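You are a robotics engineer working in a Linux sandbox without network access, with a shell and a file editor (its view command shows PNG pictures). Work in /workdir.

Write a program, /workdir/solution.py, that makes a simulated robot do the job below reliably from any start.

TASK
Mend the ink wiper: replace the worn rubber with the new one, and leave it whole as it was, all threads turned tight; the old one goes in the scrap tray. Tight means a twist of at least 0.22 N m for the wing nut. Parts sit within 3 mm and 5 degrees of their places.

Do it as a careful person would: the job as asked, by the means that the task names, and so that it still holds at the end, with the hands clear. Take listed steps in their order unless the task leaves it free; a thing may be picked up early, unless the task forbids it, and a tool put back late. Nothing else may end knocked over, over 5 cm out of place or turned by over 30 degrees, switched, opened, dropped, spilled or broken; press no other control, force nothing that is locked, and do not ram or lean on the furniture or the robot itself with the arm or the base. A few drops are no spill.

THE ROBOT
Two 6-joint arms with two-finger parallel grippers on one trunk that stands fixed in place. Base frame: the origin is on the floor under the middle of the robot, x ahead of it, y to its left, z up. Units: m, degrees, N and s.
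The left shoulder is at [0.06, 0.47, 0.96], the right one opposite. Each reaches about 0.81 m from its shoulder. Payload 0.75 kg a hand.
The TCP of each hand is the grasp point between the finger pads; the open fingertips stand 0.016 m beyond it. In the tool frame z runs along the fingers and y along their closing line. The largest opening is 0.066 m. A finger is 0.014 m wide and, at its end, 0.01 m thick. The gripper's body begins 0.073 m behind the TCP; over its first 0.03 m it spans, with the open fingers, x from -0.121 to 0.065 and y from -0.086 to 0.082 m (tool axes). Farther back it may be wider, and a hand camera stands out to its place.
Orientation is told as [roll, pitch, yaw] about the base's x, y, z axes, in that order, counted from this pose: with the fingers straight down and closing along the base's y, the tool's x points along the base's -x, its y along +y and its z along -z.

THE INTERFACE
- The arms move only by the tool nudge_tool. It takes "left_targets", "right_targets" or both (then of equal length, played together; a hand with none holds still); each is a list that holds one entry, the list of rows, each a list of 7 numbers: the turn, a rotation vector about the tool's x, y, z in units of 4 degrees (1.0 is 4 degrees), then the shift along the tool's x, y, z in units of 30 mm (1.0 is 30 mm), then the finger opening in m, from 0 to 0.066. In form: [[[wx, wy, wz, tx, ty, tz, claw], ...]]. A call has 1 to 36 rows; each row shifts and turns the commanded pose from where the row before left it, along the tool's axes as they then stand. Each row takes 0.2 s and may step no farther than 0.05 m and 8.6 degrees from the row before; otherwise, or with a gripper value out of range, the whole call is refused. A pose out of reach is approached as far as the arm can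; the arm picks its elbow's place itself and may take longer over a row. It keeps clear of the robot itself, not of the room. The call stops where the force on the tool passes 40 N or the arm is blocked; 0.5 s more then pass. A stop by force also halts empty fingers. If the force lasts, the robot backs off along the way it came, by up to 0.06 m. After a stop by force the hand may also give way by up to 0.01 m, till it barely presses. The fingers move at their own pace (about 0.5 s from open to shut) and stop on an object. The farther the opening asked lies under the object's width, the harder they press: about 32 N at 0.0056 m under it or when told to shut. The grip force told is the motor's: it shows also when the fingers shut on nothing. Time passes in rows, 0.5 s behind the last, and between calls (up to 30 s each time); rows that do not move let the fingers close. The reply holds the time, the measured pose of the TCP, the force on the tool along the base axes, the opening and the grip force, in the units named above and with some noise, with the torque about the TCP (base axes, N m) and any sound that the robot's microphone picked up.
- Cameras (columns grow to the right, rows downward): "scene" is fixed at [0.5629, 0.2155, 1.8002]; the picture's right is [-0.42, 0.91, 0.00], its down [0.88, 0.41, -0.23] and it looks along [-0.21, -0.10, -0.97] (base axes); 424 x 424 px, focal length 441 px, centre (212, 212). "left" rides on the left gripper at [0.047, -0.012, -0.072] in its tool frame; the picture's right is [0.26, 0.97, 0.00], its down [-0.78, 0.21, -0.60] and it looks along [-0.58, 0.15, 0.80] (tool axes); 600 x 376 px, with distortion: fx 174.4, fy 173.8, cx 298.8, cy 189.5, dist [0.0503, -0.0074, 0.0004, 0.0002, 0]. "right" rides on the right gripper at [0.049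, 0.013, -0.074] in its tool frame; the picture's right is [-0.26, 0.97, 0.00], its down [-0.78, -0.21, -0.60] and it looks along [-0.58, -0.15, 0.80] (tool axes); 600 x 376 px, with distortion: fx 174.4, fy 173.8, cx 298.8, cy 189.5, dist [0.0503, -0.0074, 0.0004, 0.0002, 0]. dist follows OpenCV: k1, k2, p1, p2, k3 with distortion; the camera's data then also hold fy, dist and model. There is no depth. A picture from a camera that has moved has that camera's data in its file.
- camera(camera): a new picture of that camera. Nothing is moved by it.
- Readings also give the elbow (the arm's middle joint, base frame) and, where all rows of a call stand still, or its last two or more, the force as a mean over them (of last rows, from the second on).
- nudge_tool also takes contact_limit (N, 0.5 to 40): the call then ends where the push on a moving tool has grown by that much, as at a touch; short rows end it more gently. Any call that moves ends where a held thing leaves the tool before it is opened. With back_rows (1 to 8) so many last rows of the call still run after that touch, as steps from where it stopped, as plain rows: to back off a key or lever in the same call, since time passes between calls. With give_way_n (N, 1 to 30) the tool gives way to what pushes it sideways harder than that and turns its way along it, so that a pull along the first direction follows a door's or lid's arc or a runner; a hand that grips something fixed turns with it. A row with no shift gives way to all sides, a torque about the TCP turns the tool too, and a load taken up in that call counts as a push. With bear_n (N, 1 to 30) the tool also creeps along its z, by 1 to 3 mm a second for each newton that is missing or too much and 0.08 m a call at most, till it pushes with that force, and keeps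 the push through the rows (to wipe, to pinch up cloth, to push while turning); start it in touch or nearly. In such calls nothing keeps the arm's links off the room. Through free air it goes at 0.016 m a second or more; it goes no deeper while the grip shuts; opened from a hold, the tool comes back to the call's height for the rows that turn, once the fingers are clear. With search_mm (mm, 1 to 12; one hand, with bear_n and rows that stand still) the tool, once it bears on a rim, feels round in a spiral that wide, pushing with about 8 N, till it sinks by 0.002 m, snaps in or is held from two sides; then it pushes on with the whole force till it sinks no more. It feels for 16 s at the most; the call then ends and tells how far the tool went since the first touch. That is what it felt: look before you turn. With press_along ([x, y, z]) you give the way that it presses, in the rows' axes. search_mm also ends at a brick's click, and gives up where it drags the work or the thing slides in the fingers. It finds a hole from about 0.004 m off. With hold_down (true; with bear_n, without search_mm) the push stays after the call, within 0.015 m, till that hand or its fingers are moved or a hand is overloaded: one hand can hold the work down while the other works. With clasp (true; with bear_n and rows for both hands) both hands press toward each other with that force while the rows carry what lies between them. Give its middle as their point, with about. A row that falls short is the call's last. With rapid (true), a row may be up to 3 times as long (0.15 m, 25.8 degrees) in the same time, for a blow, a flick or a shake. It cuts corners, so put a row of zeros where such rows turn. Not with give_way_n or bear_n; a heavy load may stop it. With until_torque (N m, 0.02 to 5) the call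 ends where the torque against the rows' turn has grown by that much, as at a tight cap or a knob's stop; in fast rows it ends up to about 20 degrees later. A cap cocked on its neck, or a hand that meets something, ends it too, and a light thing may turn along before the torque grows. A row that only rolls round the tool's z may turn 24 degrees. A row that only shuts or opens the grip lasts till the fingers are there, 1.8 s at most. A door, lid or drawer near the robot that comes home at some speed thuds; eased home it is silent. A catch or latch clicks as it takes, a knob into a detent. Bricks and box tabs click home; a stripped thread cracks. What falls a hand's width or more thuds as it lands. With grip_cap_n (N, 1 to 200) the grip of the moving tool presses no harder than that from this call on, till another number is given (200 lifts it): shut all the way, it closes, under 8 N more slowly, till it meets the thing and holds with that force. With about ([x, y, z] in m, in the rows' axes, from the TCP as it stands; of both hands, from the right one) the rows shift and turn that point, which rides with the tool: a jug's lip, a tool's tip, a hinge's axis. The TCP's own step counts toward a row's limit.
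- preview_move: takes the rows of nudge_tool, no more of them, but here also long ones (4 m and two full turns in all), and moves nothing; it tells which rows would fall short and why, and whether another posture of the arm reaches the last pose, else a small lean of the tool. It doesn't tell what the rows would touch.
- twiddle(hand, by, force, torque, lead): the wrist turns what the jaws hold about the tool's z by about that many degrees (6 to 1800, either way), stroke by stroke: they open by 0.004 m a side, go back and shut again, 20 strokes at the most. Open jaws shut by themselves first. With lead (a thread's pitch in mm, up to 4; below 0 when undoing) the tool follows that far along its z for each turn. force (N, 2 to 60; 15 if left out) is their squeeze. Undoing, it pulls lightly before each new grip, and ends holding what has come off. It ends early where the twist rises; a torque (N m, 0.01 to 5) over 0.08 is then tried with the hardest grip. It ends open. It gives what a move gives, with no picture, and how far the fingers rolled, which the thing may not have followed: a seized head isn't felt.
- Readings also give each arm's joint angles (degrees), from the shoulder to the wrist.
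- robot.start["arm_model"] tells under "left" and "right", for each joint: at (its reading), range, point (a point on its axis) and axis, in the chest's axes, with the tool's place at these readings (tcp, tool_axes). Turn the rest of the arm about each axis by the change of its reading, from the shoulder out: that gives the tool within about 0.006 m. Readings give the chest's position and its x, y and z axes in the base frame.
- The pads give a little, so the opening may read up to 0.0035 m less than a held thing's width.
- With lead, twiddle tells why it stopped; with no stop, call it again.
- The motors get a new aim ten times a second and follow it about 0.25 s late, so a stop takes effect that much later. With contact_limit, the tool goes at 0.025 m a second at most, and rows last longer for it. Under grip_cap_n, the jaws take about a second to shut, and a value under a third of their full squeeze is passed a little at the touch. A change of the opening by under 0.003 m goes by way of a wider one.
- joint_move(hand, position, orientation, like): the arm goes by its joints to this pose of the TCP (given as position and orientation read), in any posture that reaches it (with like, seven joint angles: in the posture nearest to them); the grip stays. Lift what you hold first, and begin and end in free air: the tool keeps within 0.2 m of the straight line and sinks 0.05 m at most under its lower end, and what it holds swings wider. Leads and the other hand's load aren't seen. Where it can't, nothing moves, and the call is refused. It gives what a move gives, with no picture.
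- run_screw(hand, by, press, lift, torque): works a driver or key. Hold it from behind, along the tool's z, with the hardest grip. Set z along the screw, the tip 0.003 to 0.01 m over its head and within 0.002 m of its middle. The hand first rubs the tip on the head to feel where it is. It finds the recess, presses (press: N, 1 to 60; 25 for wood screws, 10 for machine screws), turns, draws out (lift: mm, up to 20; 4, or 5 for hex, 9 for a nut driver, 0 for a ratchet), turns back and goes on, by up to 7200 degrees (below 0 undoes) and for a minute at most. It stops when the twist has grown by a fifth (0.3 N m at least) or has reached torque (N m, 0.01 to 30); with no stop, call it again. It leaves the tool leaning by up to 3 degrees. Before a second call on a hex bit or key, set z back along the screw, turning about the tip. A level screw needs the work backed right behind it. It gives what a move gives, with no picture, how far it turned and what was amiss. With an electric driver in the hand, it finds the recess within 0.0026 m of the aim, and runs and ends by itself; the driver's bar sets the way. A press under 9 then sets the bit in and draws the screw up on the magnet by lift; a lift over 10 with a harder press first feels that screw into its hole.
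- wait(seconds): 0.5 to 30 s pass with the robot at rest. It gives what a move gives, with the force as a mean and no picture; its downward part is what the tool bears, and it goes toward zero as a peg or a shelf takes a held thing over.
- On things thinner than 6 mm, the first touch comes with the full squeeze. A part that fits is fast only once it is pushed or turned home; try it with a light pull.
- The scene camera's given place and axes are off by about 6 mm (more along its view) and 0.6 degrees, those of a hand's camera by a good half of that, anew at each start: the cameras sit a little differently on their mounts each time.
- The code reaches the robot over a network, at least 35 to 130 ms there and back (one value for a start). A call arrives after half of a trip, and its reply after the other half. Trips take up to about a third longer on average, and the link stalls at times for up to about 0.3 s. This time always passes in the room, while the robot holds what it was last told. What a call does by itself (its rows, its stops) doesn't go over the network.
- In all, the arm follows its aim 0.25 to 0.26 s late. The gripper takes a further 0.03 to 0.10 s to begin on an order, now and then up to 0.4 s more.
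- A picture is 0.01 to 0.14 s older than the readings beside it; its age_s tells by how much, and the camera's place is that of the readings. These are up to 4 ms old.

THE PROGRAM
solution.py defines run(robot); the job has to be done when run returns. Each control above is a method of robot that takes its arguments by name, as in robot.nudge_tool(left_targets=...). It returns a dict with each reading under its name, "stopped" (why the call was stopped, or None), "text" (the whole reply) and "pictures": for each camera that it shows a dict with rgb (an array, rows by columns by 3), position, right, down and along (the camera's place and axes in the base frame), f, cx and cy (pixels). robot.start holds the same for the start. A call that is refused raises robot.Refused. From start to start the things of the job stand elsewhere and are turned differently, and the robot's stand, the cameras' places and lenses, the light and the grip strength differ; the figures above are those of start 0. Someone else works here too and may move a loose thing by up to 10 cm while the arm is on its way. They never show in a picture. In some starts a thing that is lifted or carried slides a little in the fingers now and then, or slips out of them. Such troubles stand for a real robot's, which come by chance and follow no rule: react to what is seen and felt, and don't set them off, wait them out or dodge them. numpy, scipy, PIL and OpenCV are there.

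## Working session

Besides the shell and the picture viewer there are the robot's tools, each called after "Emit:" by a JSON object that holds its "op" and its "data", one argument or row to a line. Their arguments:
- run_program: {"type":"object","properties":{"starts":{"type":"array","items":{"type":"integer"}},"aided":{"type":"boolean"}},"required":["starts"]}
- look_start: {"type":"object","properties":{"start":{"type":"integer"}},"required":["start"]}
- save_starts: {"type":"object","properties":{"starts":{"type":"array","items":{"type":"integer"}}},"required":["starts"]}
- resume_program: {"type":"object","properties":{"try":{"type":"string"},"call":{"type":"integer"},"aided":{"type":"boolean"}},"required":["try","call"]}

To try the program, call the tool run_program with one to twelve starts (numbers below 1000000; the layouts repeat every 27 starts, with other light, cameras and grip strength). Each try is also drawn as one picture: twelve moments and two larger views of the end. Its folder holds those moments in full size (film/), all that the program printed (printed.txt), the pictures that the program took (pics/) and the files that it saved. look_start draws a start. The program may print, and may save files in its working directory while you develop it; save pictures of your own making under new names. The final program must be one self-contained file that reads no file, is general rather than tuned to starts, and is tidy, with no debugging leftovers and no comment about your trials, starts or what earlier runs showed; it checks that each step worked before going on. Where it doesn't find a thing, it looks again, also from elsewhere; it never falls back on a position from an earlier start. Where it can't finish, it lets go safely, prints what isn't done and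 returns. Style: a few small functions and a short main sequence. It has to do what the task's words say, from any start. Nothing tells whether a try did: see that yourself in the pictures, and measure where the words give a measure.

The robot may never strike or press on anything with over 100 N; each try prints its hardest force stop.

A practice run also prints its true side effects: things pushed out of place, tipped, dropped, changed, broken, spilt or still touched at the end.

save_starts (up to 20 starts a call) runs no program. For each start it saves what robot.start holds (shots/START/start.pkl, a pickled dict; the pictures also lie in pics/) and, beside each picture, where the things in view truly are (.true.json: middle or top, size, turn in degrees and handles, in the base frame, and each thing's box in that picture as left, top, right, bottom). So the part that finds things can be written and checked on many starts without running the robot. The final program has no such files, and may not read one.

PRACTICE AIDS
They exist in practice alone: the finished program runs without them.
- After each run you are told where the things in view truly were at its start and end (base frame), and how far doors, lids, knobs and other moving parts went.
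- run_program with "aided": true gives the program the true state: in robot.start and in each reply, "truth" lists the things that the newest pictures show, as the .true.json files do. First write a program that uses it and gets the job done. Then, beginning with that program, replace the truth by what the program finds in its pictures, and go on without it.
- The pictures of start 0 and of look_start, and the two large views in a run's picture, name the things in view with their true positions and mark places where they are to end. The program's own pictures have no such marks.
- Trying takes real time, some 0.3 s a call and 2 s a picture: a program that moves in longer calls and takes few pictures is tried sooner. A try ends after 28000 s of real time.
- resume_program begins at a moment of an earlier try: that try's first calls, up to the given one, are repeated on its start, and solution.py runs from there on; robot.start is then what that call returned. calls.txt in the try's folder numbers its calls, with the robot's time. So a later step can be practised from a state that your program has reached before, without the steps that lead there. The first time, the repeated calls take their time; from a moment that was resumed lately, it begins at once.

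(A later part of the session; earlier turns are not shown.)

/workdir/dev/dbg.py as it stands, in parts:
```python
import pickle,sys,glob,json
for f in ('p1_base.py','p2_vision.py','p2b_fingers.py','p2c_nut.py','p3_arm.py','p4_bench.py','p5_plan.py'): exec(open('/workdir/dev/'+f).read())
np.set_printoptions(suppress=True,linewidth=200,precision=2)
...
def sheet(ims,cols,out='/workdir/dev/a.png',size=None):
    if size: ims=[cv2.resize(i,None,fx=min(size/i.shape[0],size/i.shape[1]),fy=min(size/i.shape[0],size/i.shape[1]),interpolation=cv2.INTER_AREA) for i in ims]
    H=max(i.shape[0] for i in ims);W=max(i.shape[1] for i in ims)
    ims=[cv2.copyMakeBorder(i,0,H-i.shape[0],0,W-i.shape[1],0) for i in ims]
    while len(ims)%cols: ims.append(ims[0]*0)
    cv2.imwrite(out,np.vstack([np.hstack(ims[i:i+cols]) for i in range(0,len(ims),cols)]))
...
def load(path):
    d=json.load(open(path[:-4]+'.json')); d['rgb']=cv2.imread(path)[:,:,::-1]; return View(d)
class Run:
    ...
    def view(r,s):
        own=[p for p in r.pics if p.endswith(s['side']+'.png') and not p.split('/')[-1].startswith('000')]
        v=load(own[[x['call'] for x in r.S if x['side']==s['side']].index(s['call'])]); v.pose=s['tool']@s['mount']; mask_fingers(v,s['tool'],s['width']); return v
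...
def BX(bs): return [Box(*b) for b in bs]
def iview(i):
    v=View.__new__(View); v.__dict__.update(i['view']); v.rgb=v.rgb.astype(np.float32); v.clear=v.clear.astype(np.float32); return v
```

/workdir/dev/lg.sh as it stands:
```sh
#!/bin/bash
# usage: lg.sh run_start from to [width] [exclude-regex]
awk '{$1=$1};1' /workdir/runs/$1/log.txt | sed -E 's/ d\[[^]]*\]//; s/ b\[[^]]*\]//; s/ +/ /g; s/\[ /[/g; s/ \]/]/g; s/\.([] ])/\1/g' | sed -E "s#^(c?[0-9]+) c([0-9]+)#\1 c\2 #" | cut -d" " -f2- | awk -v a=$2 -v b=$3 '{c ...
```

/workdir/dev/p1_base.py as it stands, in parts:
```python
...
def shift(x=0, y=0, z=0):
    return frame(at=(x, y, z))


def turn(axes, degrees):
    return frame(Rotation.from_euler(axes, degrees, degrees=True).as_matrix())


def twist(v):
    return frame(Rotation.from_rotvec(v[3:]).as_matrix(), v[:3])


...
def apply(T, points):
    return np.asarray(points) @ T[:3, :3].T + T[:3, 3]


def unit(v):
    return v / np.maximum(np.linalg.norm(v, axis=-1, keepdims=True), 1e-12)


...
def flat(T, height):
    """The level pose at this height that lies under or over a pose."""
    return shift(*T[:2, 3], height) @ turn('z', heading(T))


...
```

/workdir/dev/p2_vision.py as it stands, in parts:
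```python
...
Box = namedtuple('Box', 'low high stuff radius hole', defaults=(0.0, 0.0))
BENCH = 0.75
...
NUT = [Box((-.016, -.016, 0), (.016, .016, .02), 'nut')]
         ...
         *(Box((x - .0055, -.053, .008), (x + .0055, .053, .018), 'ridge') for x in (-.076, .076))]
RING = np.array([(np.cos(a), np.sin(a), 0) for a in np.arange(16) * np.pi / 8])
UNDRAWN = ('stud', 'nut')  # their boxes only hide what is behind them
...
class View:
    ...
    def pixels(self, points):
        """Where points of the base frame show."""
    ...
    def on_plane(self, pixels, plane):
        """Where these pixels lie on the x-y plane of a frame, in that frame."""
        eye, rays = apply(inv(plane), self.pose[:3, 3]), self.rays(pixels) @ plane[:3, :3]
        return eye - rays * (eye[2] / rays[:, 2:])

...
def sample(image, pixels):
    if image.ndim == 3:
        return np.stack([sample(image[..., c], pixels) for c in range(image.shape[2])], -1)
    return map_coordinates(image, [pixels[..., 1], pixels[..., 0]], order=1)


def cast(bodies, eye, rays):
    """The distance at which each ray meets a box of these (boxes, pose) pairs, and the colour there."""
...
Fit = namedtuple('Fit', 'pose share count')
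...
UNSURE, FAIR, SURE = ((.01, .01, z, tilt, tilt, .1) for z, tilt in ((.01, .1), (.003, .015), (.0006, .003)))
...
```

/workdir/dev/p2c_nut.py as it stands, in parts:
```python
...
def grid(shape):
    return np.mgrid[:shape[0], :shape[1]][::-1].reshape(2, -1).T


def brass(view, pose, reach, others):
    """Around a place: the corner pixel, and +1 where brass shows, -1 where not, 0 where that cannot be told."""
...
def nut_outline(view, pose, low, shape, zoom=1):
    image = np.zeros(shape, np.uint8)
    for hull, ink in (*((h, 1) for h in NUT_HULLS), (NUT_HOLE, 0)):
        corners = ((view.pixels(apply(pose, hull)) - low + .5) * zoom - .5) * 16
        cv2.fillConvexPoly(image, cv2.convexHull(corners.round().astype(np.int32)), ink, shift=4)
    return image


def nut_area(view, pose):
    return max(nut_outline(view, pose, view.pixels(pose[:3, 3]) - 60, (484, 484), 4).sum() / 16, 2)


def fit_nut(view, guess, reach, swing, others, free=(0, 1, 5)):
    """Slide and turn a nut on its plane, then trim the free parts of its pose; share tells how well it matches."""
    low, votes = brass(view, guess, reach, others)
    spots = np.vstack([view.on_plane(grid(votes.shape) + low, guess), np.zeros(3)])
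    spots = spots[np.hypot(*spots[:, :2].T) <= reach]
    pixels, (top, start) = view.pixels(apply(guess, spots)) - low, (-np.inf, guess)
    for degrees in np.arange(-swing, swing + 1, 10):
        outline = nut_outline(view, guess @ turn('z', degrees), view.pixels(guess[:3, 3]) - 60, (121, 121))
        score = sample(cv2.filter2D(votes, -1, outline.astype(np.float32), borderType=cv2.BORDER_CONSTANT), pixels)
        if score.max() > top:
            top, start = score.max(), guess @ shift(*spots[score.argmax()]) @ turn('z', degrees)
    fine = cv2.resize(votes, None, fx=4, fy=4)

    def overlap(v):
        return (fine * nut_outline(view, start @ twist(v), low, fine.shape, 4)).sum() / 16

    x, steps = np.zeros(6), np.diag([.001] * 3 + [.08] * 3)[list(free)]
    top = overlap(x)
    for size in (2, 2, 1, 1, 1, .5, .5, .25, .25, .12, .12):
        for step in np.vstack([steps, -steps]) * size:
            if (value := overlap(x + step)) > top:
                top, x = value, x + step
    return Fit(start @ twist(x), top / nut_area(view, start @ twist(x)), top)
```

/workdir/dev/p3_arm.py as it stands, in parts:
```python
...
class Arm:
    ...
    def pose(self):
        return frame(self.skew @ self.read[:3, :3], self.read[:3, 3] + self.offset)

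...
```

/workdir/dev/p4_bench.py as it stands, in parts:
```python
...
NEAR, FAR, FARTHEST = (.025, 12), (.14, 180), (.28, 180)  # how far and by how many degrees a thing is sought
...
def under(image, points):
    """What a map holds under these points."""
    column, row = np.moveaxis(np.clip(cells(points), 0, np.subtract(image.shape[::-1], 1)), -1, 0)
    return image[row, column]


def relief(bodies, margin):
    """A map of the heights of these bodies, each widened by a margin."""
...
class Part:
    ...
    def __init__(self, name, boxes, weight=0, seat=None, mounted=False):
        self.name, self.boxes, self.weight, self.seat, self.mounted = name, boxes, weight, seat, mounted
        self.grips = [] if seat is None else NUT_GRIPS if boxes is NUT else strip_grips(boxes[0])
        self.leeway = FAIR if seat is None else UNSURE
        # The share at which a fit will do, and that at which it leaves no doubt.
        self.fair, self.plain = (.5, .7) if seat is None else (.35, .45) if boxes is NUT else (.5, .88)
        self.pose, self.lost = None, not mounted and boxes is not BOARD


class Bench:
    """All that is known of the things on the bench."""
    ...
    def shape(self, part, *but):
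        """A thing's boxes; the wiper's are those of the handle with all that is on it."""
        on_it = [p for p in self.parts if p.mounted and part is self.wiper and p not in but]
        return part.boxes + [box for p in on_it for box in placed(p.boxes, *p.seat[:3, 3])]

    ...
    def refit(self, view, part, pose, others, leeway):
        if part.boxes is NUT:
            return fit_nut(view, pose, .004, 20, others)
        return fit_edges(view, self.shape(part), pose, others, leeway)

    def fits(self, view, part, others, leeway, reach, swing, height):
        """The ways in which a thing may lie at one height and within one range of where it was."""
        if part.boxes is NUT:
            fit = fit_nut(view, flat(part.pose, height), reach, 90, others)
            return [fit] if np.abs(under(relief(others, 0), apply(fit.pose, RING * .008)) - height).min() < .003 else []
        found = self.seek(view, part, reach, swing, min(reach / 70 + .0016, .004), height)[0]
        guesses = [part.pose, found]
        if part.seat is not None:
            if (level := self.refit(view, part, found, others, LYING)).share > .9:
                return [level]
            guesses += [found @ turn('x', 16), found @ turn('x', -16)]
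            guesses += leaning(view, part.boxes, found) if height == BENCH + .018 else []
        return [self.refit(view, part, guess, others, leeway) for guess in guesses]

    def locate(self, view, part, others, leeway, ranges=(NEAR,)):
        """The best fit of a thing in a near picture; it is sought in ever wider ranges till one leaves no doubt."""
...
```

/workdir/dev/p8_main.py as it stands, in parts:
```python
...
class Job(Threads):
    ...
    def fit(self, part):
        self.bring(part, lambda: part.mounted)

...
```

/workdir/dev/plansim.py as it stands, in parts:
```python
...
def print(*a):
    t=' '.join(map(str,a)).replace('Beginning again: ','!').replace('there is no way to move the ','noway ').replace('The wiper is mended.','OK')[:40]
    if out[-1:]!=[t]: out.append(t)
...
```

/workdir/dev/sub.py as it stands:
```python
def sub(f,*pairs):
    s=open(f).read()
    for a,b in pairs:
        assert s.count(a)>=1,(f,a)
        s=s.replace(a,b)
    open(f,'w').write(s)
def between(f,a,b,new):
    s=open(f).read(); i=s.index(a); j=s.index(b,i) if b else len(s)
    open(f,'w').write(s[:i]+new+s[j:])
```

View /workdir/dev/a.png

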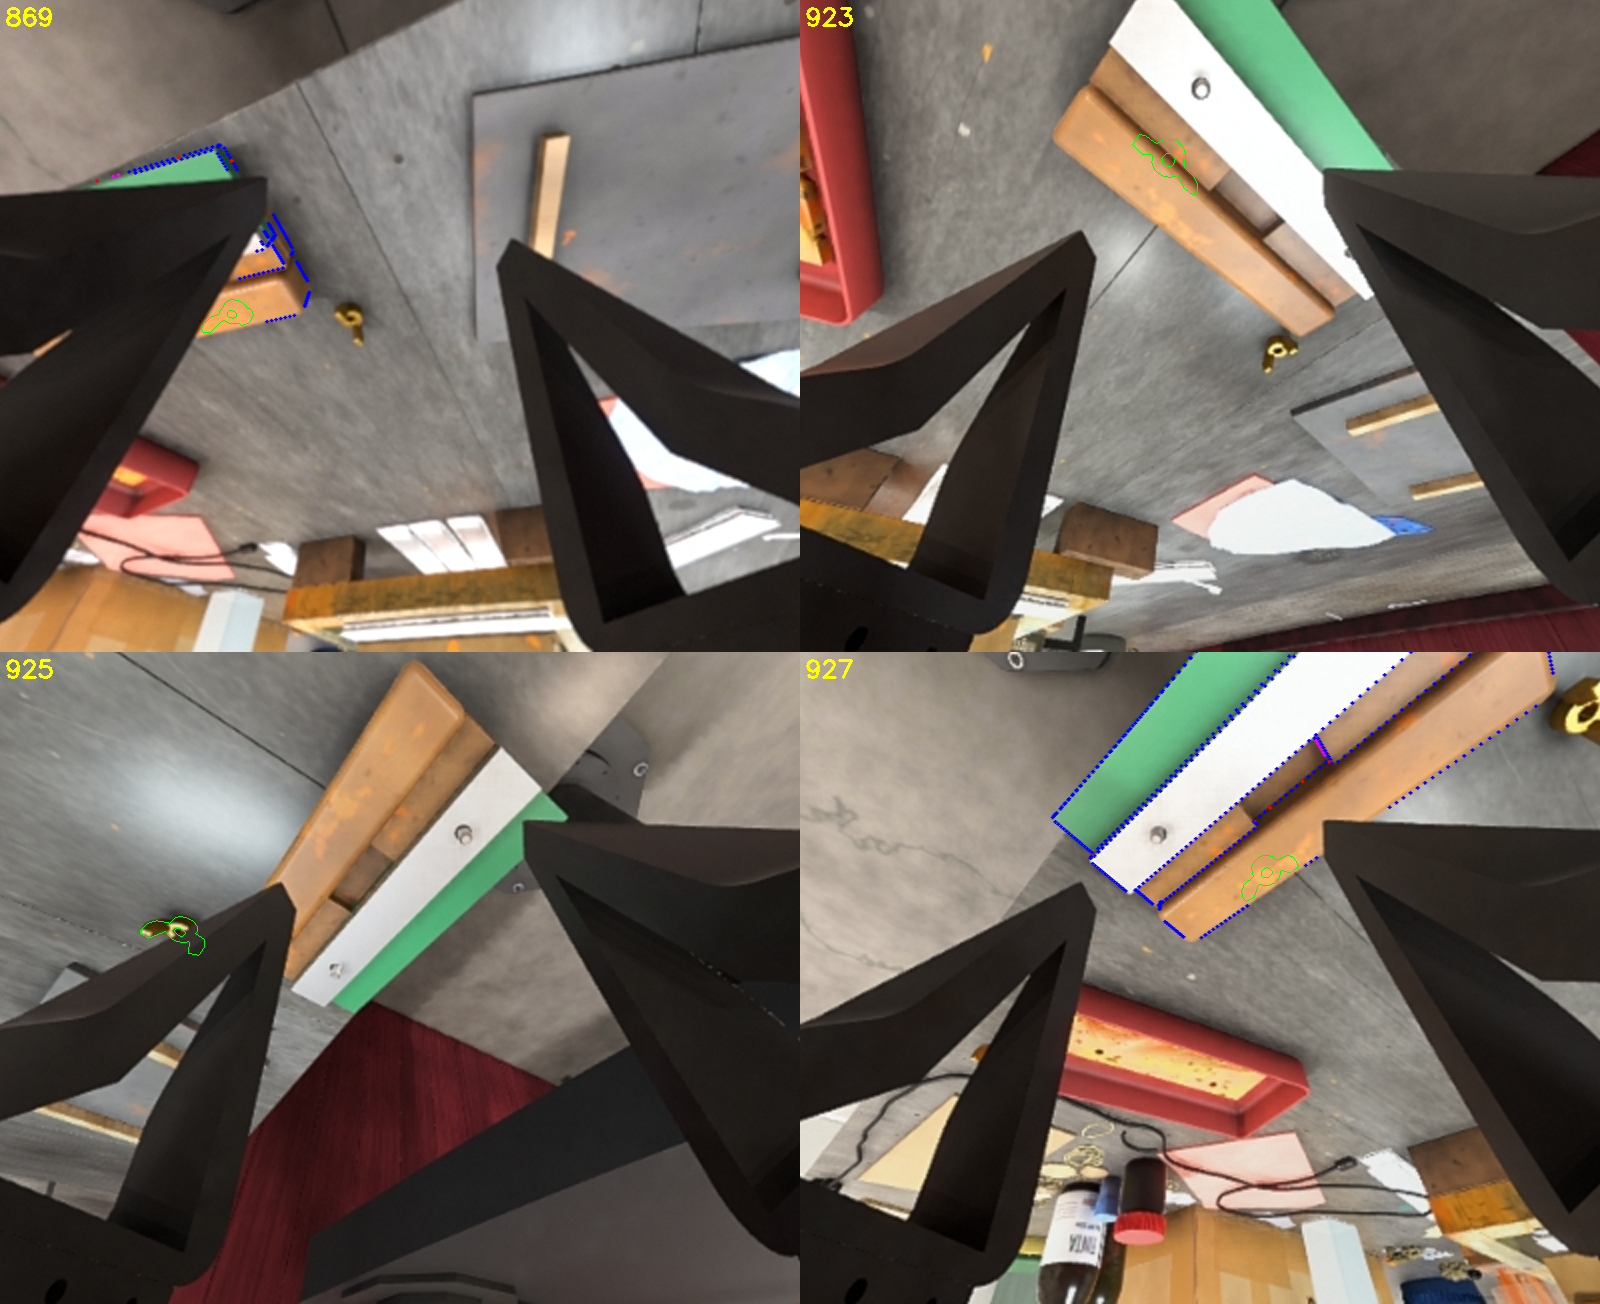

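```bash
cd /workdir/dev; cat > an72.py <<'E'
exec(open('/workdir/dev/dbg.py').read())
items=[]
for run in sorted(glob.glob('/workdir/runs/03[0-2]_*')):
    R=Run(run); n=0; last=-99
    for s in R.S:
        for k,(kind,name,boxes,guess,others,vp) in enumerate(s['fits']):
            if kind=='locate' and name=='wing nut' and k<len(s['found']) and s['width']>.06 and s['call']-last>20 and n<5:
                v=R.view(s); v.pose=vp; v.rgb=v.rgb.astype(np.uint8); v.clear=v.clear.astype(np.uint8); n+=1; last=s['call']
                items.append(dict(run=run[-12:],call=s['call'],guess=guess,others=others,view=v.__dict__,truth=[x for x in s['truth'] if x['name']==name],found=s['found'][k][1]))
pickle.dump(items,open('nuts.pkl','wb')); print(len(items))
E
python an72.py
cat > an73.py <<'E'
exec(open('/workdir/dev/dbg.py').read())
from multiprocessing import Pool
I=pickle.load(open('nuts.pkl','rb'))
def one(n):
    i=I[n]; rng=np.random.default_rng(n); b=Bench(); part=b.nuts[0]; part.mounted=False; others=[(BX(x),p) for x,p in i['others']]
    T=[np.array(t['centre']) for t in i['truth']]
    if not T: return None
    t=min(T,key=lambda c:np.linalg.norm(c[:2]-i['guess'][:2,3])); out=[]
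    w=[p for x,p in others if len(x)>5 and x[0].stuff=='wood'][0]; d=unit((w[:3,3]-t)*(1,1,0))*.08
    for mode in range(3):
        v=iview(i); part.pose=i['guess'] if mode==0 else flat(shift(*(t+d)),BENCH)
        if mode==2: cv2.circle(v.clear,tuple(v.pixels(t).round().astype(int).tolist()),45,0,-1)
        f=b.locate(v,part,others,UNSURE,(NEAR,FAR)); out.append((f.share,np.linalg.norm(f.pose[:2,3]-t[:2])*1000,(f.pose[2,3]-BENCH)*1000,min(np.linalg.norm(f.pose[:2,3]-c[:2]) for c in T)*1000))
    return out
with Pool(2) as p: L=p.map(one,range(len(I)))
idx=[n for n,l in enumerate(L) if l]; A=np.array([L[n] for n in idx])
for m,nm in enumerate(('as run','moved','hidden')):
    ok=A[:,m,1]<28; print(nm,'right',ok.sum(),'share',np.percentile(A[ok,m,0],[0,5,50]) if ok.any() else '','wrong',[(idx[k],round(A[k,m,0],2),round(A[k,m,2]),'other'*int(A[k,m,3]<28)) for k in np.flatnonzero(~ok&(A[:,m,0]>.35))],'none',(~ok&(A[:,m,0]<=.35)).sum())
E
time OMP_NUM_THREADS=1 python an73.py | sed 's/np.float64//g'
```

```text
112
as run right 111 share [0.76 0.77 0.82] wrong [(81, (0.85), 0, '')] none 0
moved right 83 share [0.66 0.74 0.85] wrong [(15, (0.61), 0, ''), (18, (0.4), 27, ''), (20, (0.62), 27, ''), (43, (0.76), 27, ''), (45, (0.84), 27, ''), (47, (0.43), 18, ''), (56, (0.53), 18, ''), (66, (0.61), 27, ''), (76, (0.43), 27, ''), (78, (0.38), 18, ''), (80, (0.71), 0, ''), (81, (0.75), 27, ''), (100, (0.51), 27, ''), (102, (0.63), 27, ''), (103, (0.49), 18, '')] none 14
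hidden right 0 share  wrong [(3, (0.35), 27, ''), (9, (0.84), 27, ''), (10, (0.76), 0, ''), (12, (0.82), 0, ''), (15, (0.7), 0, ''), (16, (0.93), 0, ''), (17, (0.41), 0, ''), (18, (0.61), 27, ''), (20, (0.65), 27, ''), (31, (0.59), 27, ''), (32, (0.51), 0, ''), (38, (0.71), 0, ''), (43, (0.76), 27, ''), (45, (0.84), 27, ''), (48, (0.8), 0, ''), (50, (0.74), 0, ''), (54, (0.83), 0, ''), (60, (0.92), 0, ''), (69, (0.9), 18, ''), (70, (0.63), 27, ''), (71, (0.52), 8, ''), (72, (0.6), 27, ''), (73, (0.71), 0, ''), (76, (0.43), 27, ''), (77, (0.61), 8, ''), (78, (0.47), 0, ''), (80, (0.95), 0, ''), (81, (0.47), 0, ''), (83, (0.9), 0, ''), (85, (0.9), 0, ''), (89, (0.63), 0, ''), (91, (0.59), 0, ''), (98, (0.56), 27, ''), (100, (0.5), 27, ''), (105, (0.43), 27, ''), (107, (0.77), 0, ''), (111, (0.47), 27, '')] none 75
real	5m14.305s
user	9m47.386s
sys	0m8.934s
```

```bash
cd /workdir/dev; python - <<'E'
from sub import *
between('p2c_nut.py',"def fit_nut(",None,'''def fit_nut(view, guess, reach, swing, others, free=(0, 1, 5)):
    """Slide and turn a nut on its plane, then trim the free parts of its pose; share tells how well it matches.

    A nut that is sought afar must lie on a surface that shows, and brass-like colour around it counts against it.
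    """
    (low, votes), eye, afar = brass(view, guess, reach, others), view.pose[:3, 3], reach > .01
    spots = view.on_plane(grid(votes.shape) + low, guess)
    spots = spots[np.hypot(*spots[:, :2].T) <= reach]
    if afar:
        ways = apply(guess, spots) - eye
        spots = spots[np.abs(cast([(TABLE, shift(z=BENCH)), *others], eye, unit(ways))[0] - np.linalg.norm(ways, axis=1)) < .005]
    spots = np.vstack([spots, np.zeros(3)])
    pixels, (top, start) = view.pixels(apply(guess, spots)) - low, (-np.inf, guess)
    for degrees in np.arange(-swing, swing + 1, 10):
        outline = nut_outline(view, guess @ turn('z', degrees), view.pixels(guess[:3, 3]) - 60, (121, 121))
        score = cv2.filter2D(votes, -1, np.float32(outline), borderType=cv2.BORDER_CONSTANT)
        score = sample(score - afar * cv2.filter2D(np.maximum(votes, 0), -1, halo(outline)), pixels)
        if score.max() > top:
            top, start = score.max(), guess @ shift(*spots[score.argmax()]) @ turn('z', degrees)
    fine = cv2.resize(votes, None, fx=4, fy=4)

    def overlap(v):
        return (fine * nut_outline(view, start @ twist(v), low, fine.shape, 4)).sum() / 16

    x, steps = np.zeros(6), np.diag([.001] * 3 + [.08] * 3)[list(free)]
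    top = overlap(x)
    for size in (2, 2, 1, 1, 1, .5, .5, .25, .25, .12, .12):
        for step in np.vstack([steps, -steps]) * size:
            if (value := overlap(x + step)) > top:
                top, x = value, x + step
    top -= afar * (np.maximum(votes, 0) * halo(nut_outline(view, start @ twist(x), low, votes.shape))).sum()
    return Fit(start @ twist(x), top / nut_area(view, start @ twist(x)), top)
''')
sub('p2c_nut.py',("def fit_nut(",'''def halo(outline):
    """A band around an outline."""
    inner, outer = (cv2.dilate(outline, np.ones((size, size))) for size in (3, 13))
    return np.float32(outer - inner)


def fit_nut('''))
sub('p1_base.py',("RING = np","TABLE = [Box((-2, -2, -.01), (2, 2, 0), 'bench')]\nRING = np"))
sub('p4_bench.py',("""            fit = fit_nut(view, flat(part.pose, height), reach, 90, others)
            return [fit] if np.abs(under(relief(others, 0), apply(fit.pose, RING * .008)) - height).min() < .003 else []
""","""            return [fit_nut(view, flat(part.pose, height), reach, 90, others)]
"""))
E
cat >> an73.py <<'E'
ims=[]
for m in (1,2):
  for k in np.flatnonzero((A[:,m,1]>=28)&(A[:,m,0]>.35)):
    v=iview(I[idx[k]]); P=PO[idx[k]][m]; c=v.pixels(P[:3,3]).round().astype(int); im=cv2.resize(v.rgb[:,:,::-1].astype(np.uint8),None,fx=2,fy=2)
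    cv2.drawContours(im,cv2.findContours(nut_outline(v,P,np.zeros(2),im.shape[:2],2),1,1)[0],-1,(0,255,0),1)
    im=cv2.copyMakeBorder(im,300,300,300,300,0)[2*c[1]+180:2*c[1]+420,2*c[0]+180:2*c[0]+420].copy(); cv2.putText(im,f'{m} {idx[k]} {A[k,m,0]:.2f}',(5,20),0,.6,(0,255,255),2); ims.append(im)
if ims: sheet(ims[:28],7)
E
python - <<'E'
from sub import *
sub('an73.py',("for c in T)*1000))","for c in T)*1000)); po.append(f.pose)"),("; out=[]","; out=[]; po=[]"),("    return out","    return out,po"),("idx=[n for","PO=[l and l[1] for l in L]; L=[l and l[0] for l in L]\nidx=[n for"))
E
time OMP_NUM_THREADS=1 python an73.py | sed 's/np.float64//g'
```

```text
Traceback (most recent call last):
  File "<stdin>", line 42, in <module>
  File "/workdir/dev/sub.py", line 4, in sub
    assert s.count(a)>=1,(f,a)
           ^^^^^^^^^^^^^
AssertionError: ('p1_base.py', 'RING = np')
multiprocessing.pool.RemoteTraceback: 
"""
Traceback (most recent call last):
  File "/workdir/dev/an73.py", line 13, in one
    f=b.locate(v,part,others,UNSURE,(NEAR,FAR)); out.append((f.share,np.linalg.norm(f.pose[:2,3]-t[:2])*1000,(f.pose[2,3]-BENCH)*1000,min(np.linalg.norm(f.pose[:2,3]-c[:2]) for c in T)*1000)); po.append(f.pose)
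  File "<string>", line 168, in locate
  File "<string>", line 152, in fits
  File "<string>", line 64, in fit_nut
NameError: name 'TABLE' is not defined
"""

The above exception was the direct cause of the following exception:

Traceback (most recent call last):
  File "/workdir/dev/an73.py", line 15, in <module>
    with Pool(2) as p: L=p.map(one,range(len(I)))
                         ~~~~~^^^^^^^^^^^^^^^^^^^
NameError: name 'TABLE' is not defined

real	0m2.797s
user	0m4.422s
sys	0m0.183s
```

View /workdir/dev/a.png

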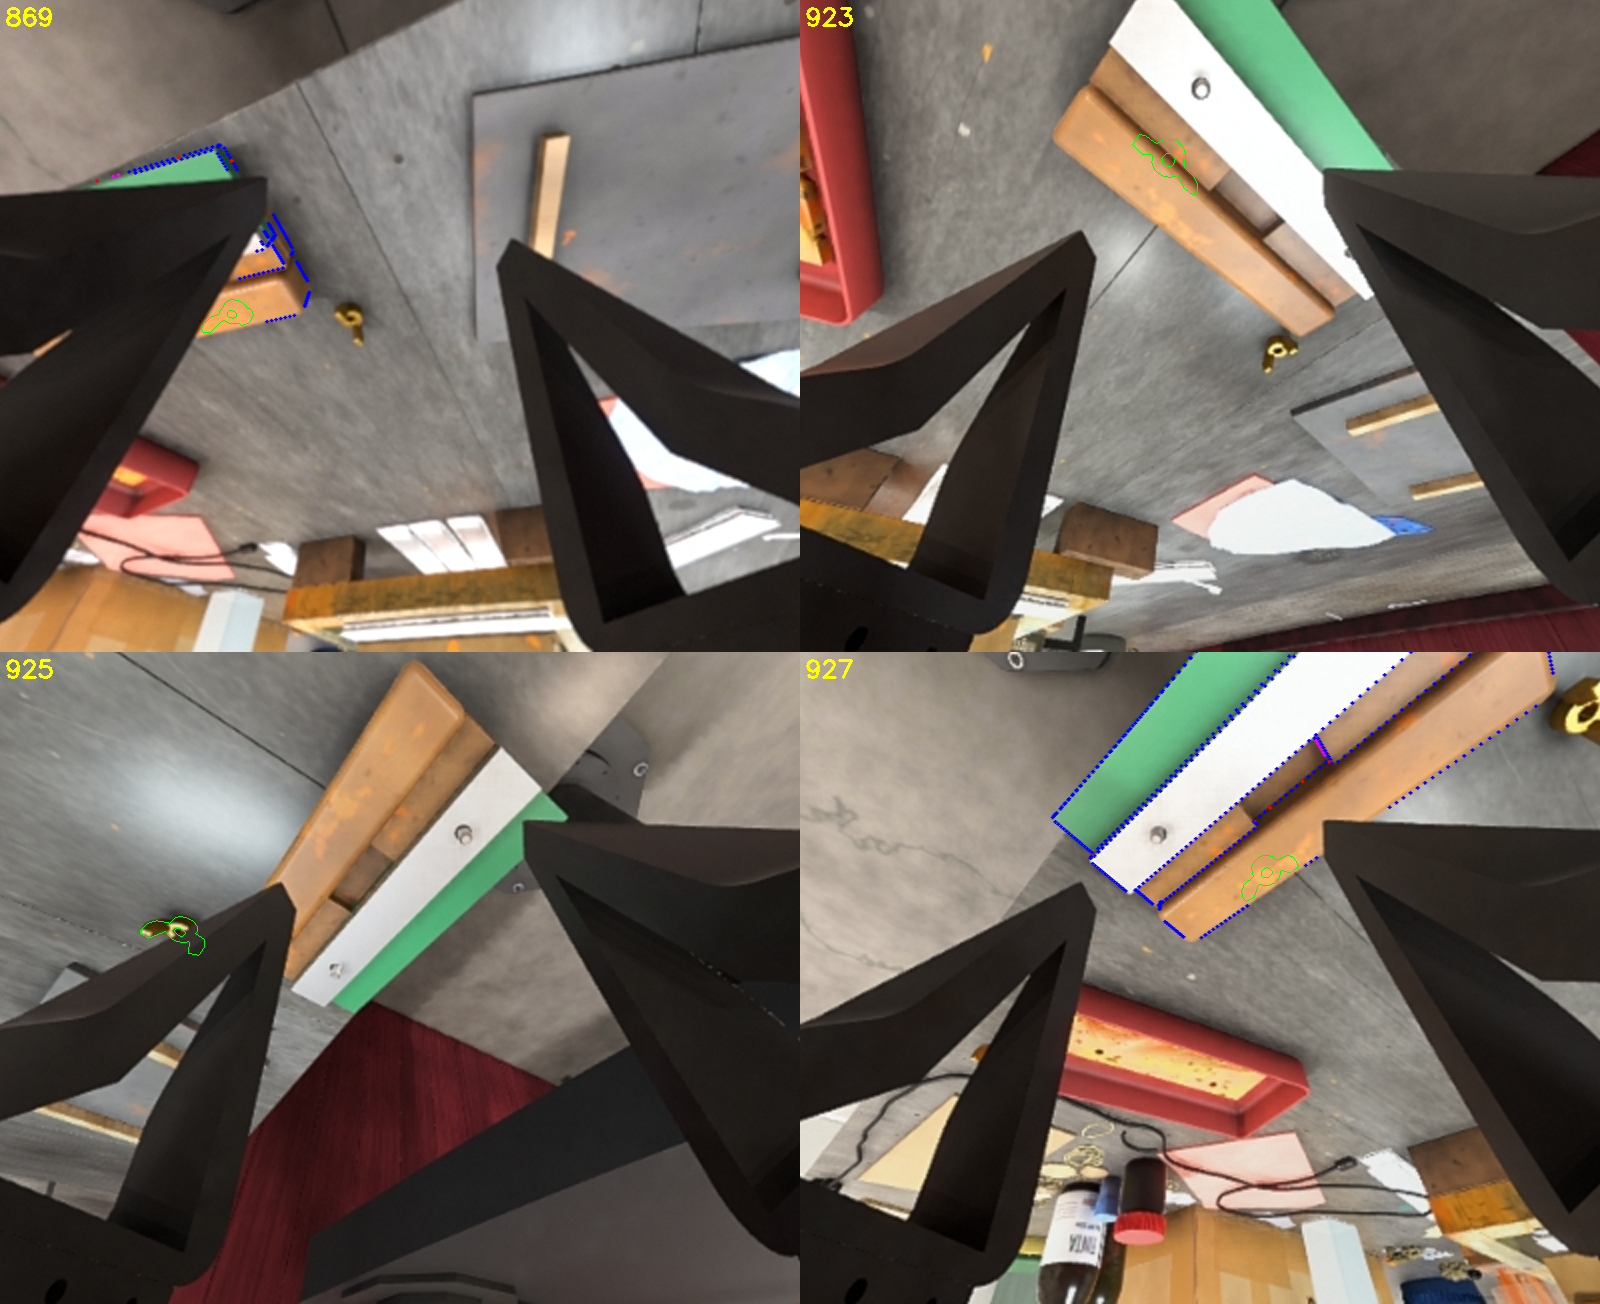

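```bash
cd /workdir/dev; python - <<'E'
from sub import *
sub('p2_vision.py',("RING = np","TABLE = [Box((-2, -2, -.01), (2, 2, 0), 'bench')]\nRING = np"))
sub('p4_bench.py',("""            fit = fit_nut(view, flat(part.pose, height), reach, 90, others)
            return [fit] if np.abs(under(relief(others, 0), apply(fit.pose, RING * .008)) - height).min() < .003 else []
""","""            return [fit_nut(view, flat(part.pose, height), reach, 90, others)]
"""))
sub('p2c_nut.py',("    spots = view.on_plane(grid(votes.shape) + low, guess)\n","    spots = np.vstack([view.on_plane(grid(votes.shape) + low, guess), np.zeros(3)])\n"),
("    spots = np.vstack([spots, np.zeros(3)])\n","    if not len(spots):\n        return Fit(guess, 0, 0)\n"))
E
time OMP_NUM_THREADS=1 python an73.py | sed 's/np.float64//g'
```

```text
as run right 111 share [0.74 0.77 0.82] wrong [(81, (0.5), 27, '')] none 0
moved right 96 share [0.66 0.71 0.84] wrong [(15, (0.45), 0, ''), (20, (0.52), 27, ''), (45, (0.68), 27, ''), (66, (0.43), 27, ''), (102, (0.54), 27, '')] none 11
hidden right 0 share  wrong [(11, (0.4), 27, ''), (13, (0.47), 18, ''), (15, (0.39), 27, ''), (18, (0.5), 27, ''), (20, (0.55), 27, ''), (38, (0.46), 27, ''), (45, (0.68), 27, ''), (69, (0.44), 18, ''), (70, (0.39), 27, ''), (71, (0.59), 18, ''), (72, (0.37), 27, ''), (73, (0.4), 27, ''), (74, (0.39), 18, ''), (76, (0.48), 18, ''), (77, (0.59), 8, ''), (78, (0.51), 27, ''), (80, (0.45), 27, ''), (81, (0.43), 27, ''), (100, (0.44), 27, '')] none 93
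real	6m12.218s
user	12m3.673s
sys	0m8.174s
```

View /workdir/dev/a.png

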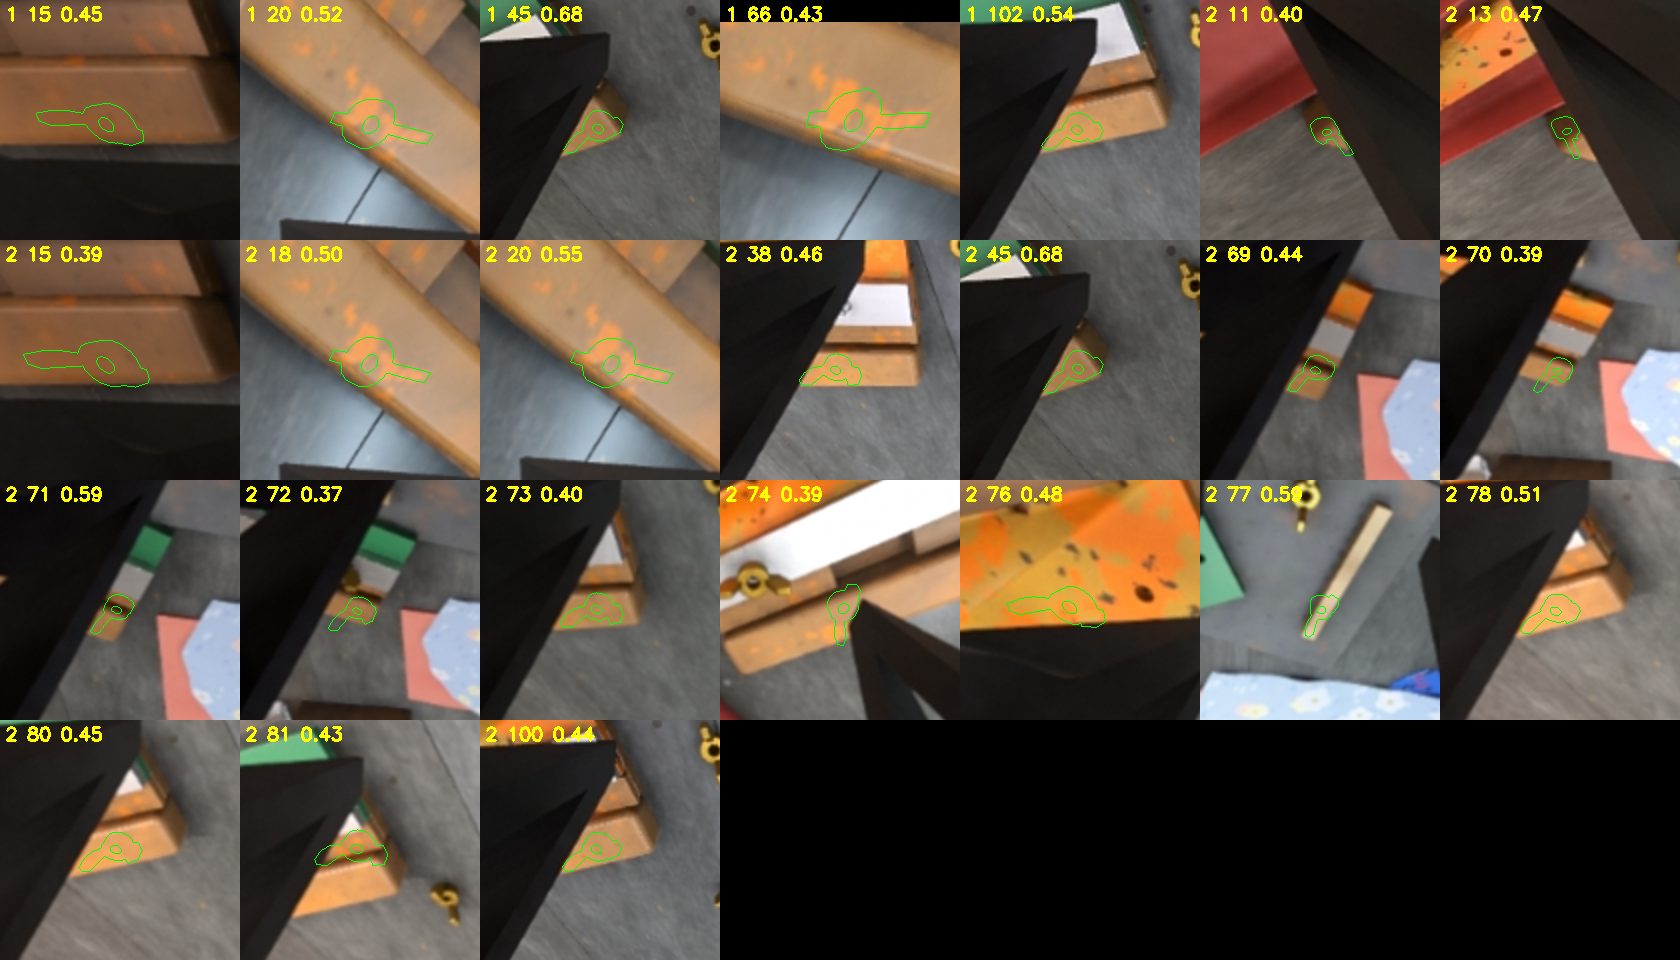

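```bash
cd /workdir/dev; python - <<'E'
from sub import *
sub('p4_bench.py',("""        if part.boxes is NUT:
            return [fit_nut(view, flat(part.pose, height), reach, 90, others)]
""","""        if part.boxes is NUT and height > BENCH + .015:  # elsewhere on the wiper, stains would pass for a nut
            return [fit_nut(view, flat(self.wiper.pose @ part.seat, height + .005), .01, 90, others)]
        if part.boxes is NUT:
            return [fit_nut(view, flat(part.pose, height), reach, 90, others)]
"""),("(.35, .45) if boxes is NUT","(.35, .62) if boxes is NUT"))
E
for s in 34 86 99 96; do echo == $s; grep -n "CHAOS\|TROUBLE\|topple" /workdir/runs/032_start$s/log.txt | sed -E 's/ +/ /g' | cut -c1-110 | head -8; done; grep -c topple /workdir/runs/032_*/log.txt
```

```text
== 34
139: 521 c416 TROUBLE the left arm was stopped: stopped in row 1 (left hand): the held thing left the tool; th
195: 659 c537 CHAOS drop clamp bar [ 1.6 0.3 60.3 0.7 -0. -0.4]
196: 663 c541 TROUBLE dropped on purpose
241: 804 c658 TROUBLE the left arm was stopped: stopped in row 7 (left hand): the held thing left the tool; th
== 86
162: 556 c470 CHAOS drop clamp bar [ 48.9 7.4 65.8 -0.3 0.4 -18.9]
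163: 560 c474 TROUBLE dropped on purpose
170: 594 c488 TROUBLE the clamp bar was not found
179: 649 c509 TROUBLE the clamp bar was not found
188: 705 c530 TROUBLE the clamp bar was not found
197: 762 c551 TROUBLE the clamp bar was not found
206: 818 c572 TROUBLE the clamp bar was not found
215: 876 c593 TROUBLE the clamp bar was not found
== 99
159: 518 c455 CHAOS drop clamp bar [ 0.8 -0.4 55.5 0.7 -0.4 -0.2]
160: 521 c459 TROUBLE dropped on purpose
203: 645 c578 CHAOS drop worn rubber [ 3.9 -0.3 65.3 -0.7 -0.2 0.3]
204: 649 c582 TROUBLE dropped on purpose
297: 852 c758 CHAOS drop new rubber [-1.7 0.8 48.9 -1. 0.2 0.2]
298: 856 c762 TROUBLE dropped on purpose
== 96
167: 607 c484 CHAOS drop clamp bar [-0.7 -1.7 47.7 -0.3 0.5 0.3]
168: 611 c488 TROUBLE dropped on purpose
265: 884 c711 CHAOS drop new rubber [ 1.4 -4.6 48.4 0.3 -0.2 0.1]
266: 888 c715 TROUBLE dropped on purpose
274: 913 c733 topple right new rubber
291: 966 c773 CHAOS drop new rubber [ 10.7 -49. 67.6 -0.2 0.7 -89.9]
292: 970 c777 TROUBLE dropped on purpose
/workdir/runs/032_start107/log.txt:0
/workdir/runs/032_start32/log.txt:1
/workdir/runs/032_start34/log.txt:0
/workdir/runs/032_start38/log.txt:0
/workdir/runs/032_start39/log.txt:0
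/workdir/runs/032_start40/log.txt:0
/workdir/runs/032_start46/log.txt:1
/workdir/runs/032_start49/log.txt:0
/workdir/runs/032_start86/log.txt:0
/workdir/runs/032_start88/log.txt:0
/workdir/runs/032_start96/log.txt:1
/workdir/runs/032_start99/log.txt:0
```

```bash
cd /workdir/dev; ./lg.sh 032_start34 405 430 170 'creep|release|closed' | head -12; echo; ./lg.sh 032_start34 640 690 170 'creep|release|closed' | head -14; echo; ./lg.sh 032_start86 474 490 170 | head; echo; ./lg.sh 032_start96 715 775 150 'release|closed' | head -16;  echo; ./lg.sh 032_start99 582 680 150 'release|closed|creep' | head -32
```

```text
c408  wind -> False roll 22 z 32.0 w32.6 T-0.06 F[-1.5, 1.2, 4.2]
c415  locate wiper [2.2 0.6 -0.8 0.4 0.3 0.3] s0.85 n345 k2
c415  comes_off -> True [55.7 -1.5 41.4 -0.1 0 -19] true [-148.7 -19.7 9 94]t0 [56 0.1 41 -20]t0
c416  STOP stopped in row 1 (left hand): the held thing left the tool; the commanded pose is now the measured one
c416  TROUBLE the left arm was stopped: stopped in row 1 (left hand): the held thing left the tool; the commanded pose is now the measured one
c416  free_hands
c423  survey
c427  wiper_leg left g0.8 [-75.5 28.2 0 0 0 -16]
c427  examine wiper
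c429  locate wiper [-0.7 1.9 0.7 0.4 -0 0.5] s0.95 n414 k2
c429  examine wing nut1

c656  regard [2 0.3 -0.4 -0.3 -0.1 0.2] s0.94 n115 k4 rel [2.4 0.7 38.6 -0.1 -0.1 0.2] true [0.3 -1.2 43 0]t0
c656  leg left g1.1 [645.9 115 750 -30] False
c656  lay left
c658  STOP stopped in row 7 (left hand): the held thing left the tool; the commanded pose is now the measured one
c658  TROUBLE the left arm was stopped: stopped in row 7 (left hand): the held thing left the tool; the commanded pose is now the measured one
c658  free_hands
c662  survey
c666  examine scrap tray
c668  locate scrap tray [1.6 0.7 -1 0.4 -0.3 -0] s0.76 n370 k2 [584.7 -91.8 749 0.6] scrap[590 -94 765]y-89.0t0
c668  examine worn rubber
c670  locate worn rubber [-9.2 -23.4 30.8 -4.8 1.1 -11.5] s0.73 n147 k62 [492.9 98.5 780.8 -90.7] worn[488 97 785]y-91.0t5
c672  locate worn rubber [9.8 -16.6 24.9 10.2 2.1 -20.8] s0.56 n98 k62 [503.1 81.2 774.9 -99.8] worn[488 97 785]y-91.0t5
c674  locate worn rubber [-0.6 -21.8 27.1 -3.1 1.2 -11.5] s0.44 n66 k62 [496.1 90.4 777.1 -90.6] worn[488 97 785]y-91.0t5
c674  locate wiper [-3 -1.3 -0.5 0.7 0.2 0.7] s0.95 n179 k2

c474  TROUBLE dropped on purpose
c474  free_hands
c478  survey
c482  examine clamp bar
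c484  locate clamp bar [-22.3 7.2 22.7 -16 5.7 3.9] s0.29 n73 k62 [566.5 207.4 772.7 -128.4] clamp[552 202 784]y-131.0t40
c486  locate clamp bar [-40.1 1.4 21.8 -31.4 -0 4.3] s0.48 n127 k62 [574.6 224.4 771.8 -125.1] clamp[552 202 784]y-131.0t40
c488  locate clamp bar [0 0 0 0 0 0] s0.00 n0 k62 [546 196.2 750 -133.4] clamp[552 202 784]y-131.0t40
c488  TROUBLE the clamp bar was not found
c488  free_hands

c715  TROUBLE dropped on purpose
c715  free_hands
c724  creep 61.9>87.0 of 85.9 [0.4 -0.2 -0.1] tilt0.2
c727  survey
c731  examine new rubber
c733  locate new rubber [-1.1 9.1 29.5 58 0.3 0.3] s0.99 n275 k26 [365.5 -4.6 779.5 -90.1] new[352 -2 773]y-100.0t57
c733  locate wiper [0.3 5.5 -0.2 0.4 -0.3 0.1] s1.00 n176 k2
c733  relate -> False [0.2 -1.2 29.7 57.7 0.6 0.3] true [0.4 0.7 23 1]t57
c733  topple right new rubber
c740  creep 73.5>48.5 of 49.4 [0.4 0.6 -0.1] tilt0.8
c742  examine new rubber
c744  locate new rubber [-0.3 -32.5 -0.9 0 0.6 -180] s1.00 n177 k1 [300.2 6.7 749.1 80.5] new[307 6 754]y-100.0t180
c744  locate wiper [-0.2 0.5 -0.2 1 -0.1 0.1] s1.00 n431 k2
c744  relate -> False [0.4 -68.1 0.5 -0.2 -1 -179.6] true [1.1 -45 4 1]t180
c744  leg right g0.0 [367.3 -4.6 760 -99.9] True
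c744  take right new rubber g0.0

c582  TROUBLE dropped on purpose
c582  free_hands
c586  survey
c590  examine scrap tray
c592  locate scrap tray [-1.4 2.9 -0.9 0.8 0.6 -0.3] s0.76 n332 k2 [395.6 -324.4 749.1 17] scrap[399 -327 765]y-73.0t0
c592  examine worn rubber
c594  locate worn rubber [-3.1 23.8 -0.2 -0.3 -6.6 -1.8] s0.94 n125 k1 [392.9 -65.9 749.8 -98] worn[310 -62 754]y-94.0t180
c594  locate wiper [1.2 -0.5 -0.5 -0.2 0.3 0] s0.89 n336 k2
c594  relate -> False [0.7 22.9 0.4 -0.1 -6.8 -1.6] true [2.4 -48.9 4 2]t180
c594  tight spots
c594  examine worn rubber
c596  locate worn rubber [-0.4 0.6 0 5.9 0.3 0.7] s0.94 n80 k5 [393.5 -65.6 750.3 -96.9] worn[310 -62 754]y-94.0t180
c596  locate wiper [0.1 0.2 -1.2 0.6 0.4 0.1] s0.84 n271 k2
c596  relate -> False [0.2 23.3 1.3 5.2 -7 -0.5] true [2.4 -48.9 4 2]t180
c596  tight spots
c596  free_hands
c600  survey
c603  examine new rubber
c605  locate new rubber [7.5 4.1 5.9 1.7 -5.8 2.9] s0.98 n224 k1 [379 137.7 767.9 -115] new[372 150 769]y-117.0t5
c605  relate -> False [-200.1 -14.3 17.9 0.6 -6 -18.6] true [-210.4 -10.2 19 -21]t5
c605  leg left g0.0 [359.6 380 750 150] False
c605  take left new rubber g0.0
c607  locate new rubber [0.2 1.5 -0.1 -0 -0.1 -0.4] s0.99 n176 k1 [380.3 136.9 767.9 -115.4] new[372 150 769]y-117.0t5
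c609  locate new rubber [-1.9 -0.1 0.6 0.7 0.2 0.4] s0.99 n171 k1 [381.1 138.7 768.3 -114.9] new[372 150 769]y-117.0t5
c628  regard [-0.8 -1 0.8 0.2 -0 0.3] s0.97 n148 k4 rel [-202.2 -12.5 28.4 1.4 -6.1 -17.9] true [-210.3 -11.2 30 -21]t4
c628  leg left g0.0 [359.6 380 750 150] False
c628  lay left
c642  examine new rubber
c644  locate new rubber [-4.6 7.9 0.1 0.3 3.4 -1.3] s1.00 n279 k1 [359.7 370.9 750.1 148.6] new[369 399 754]y146.0t0
c644  relate -> False [-429.6 -59.9 0.1 3.5 1.9 -114.8] true [-451.7 -55.3 4 -118]t0
c644  examine scrap tray
c648  locate scrap tray [-0.2 -0 -1 0.9 0.7 0] s0.76 n341 k2 [395.4 -324.4 749 17] scrap[399 -327 765]y-73.0t0
```

```bash
cd /workdir/dev; python show.py 032_start86 484 486 488; cp a.png b.png; python show.py 032_start34 670 672 674; python - <<'E'
import cv2,numpy as np
a,b=cv2.imread('/workdir/dev/b.png'),cv2.imread('/workdir/dev/a.png'); h=a.shape[0]//2; w=a.shape[1]//2
r=lambda a:np.hstack([a[:h,:w],a[:h,w:],a[h:,:w]])
cv2.imwrite('/workdir/dev/a.png',cv2.resize(np.vstack([r(a),r(b)]),None,fx=.75,fy=.75,interpolation=cv2.INTER_AREA))
E
```

```text
(no output)
```

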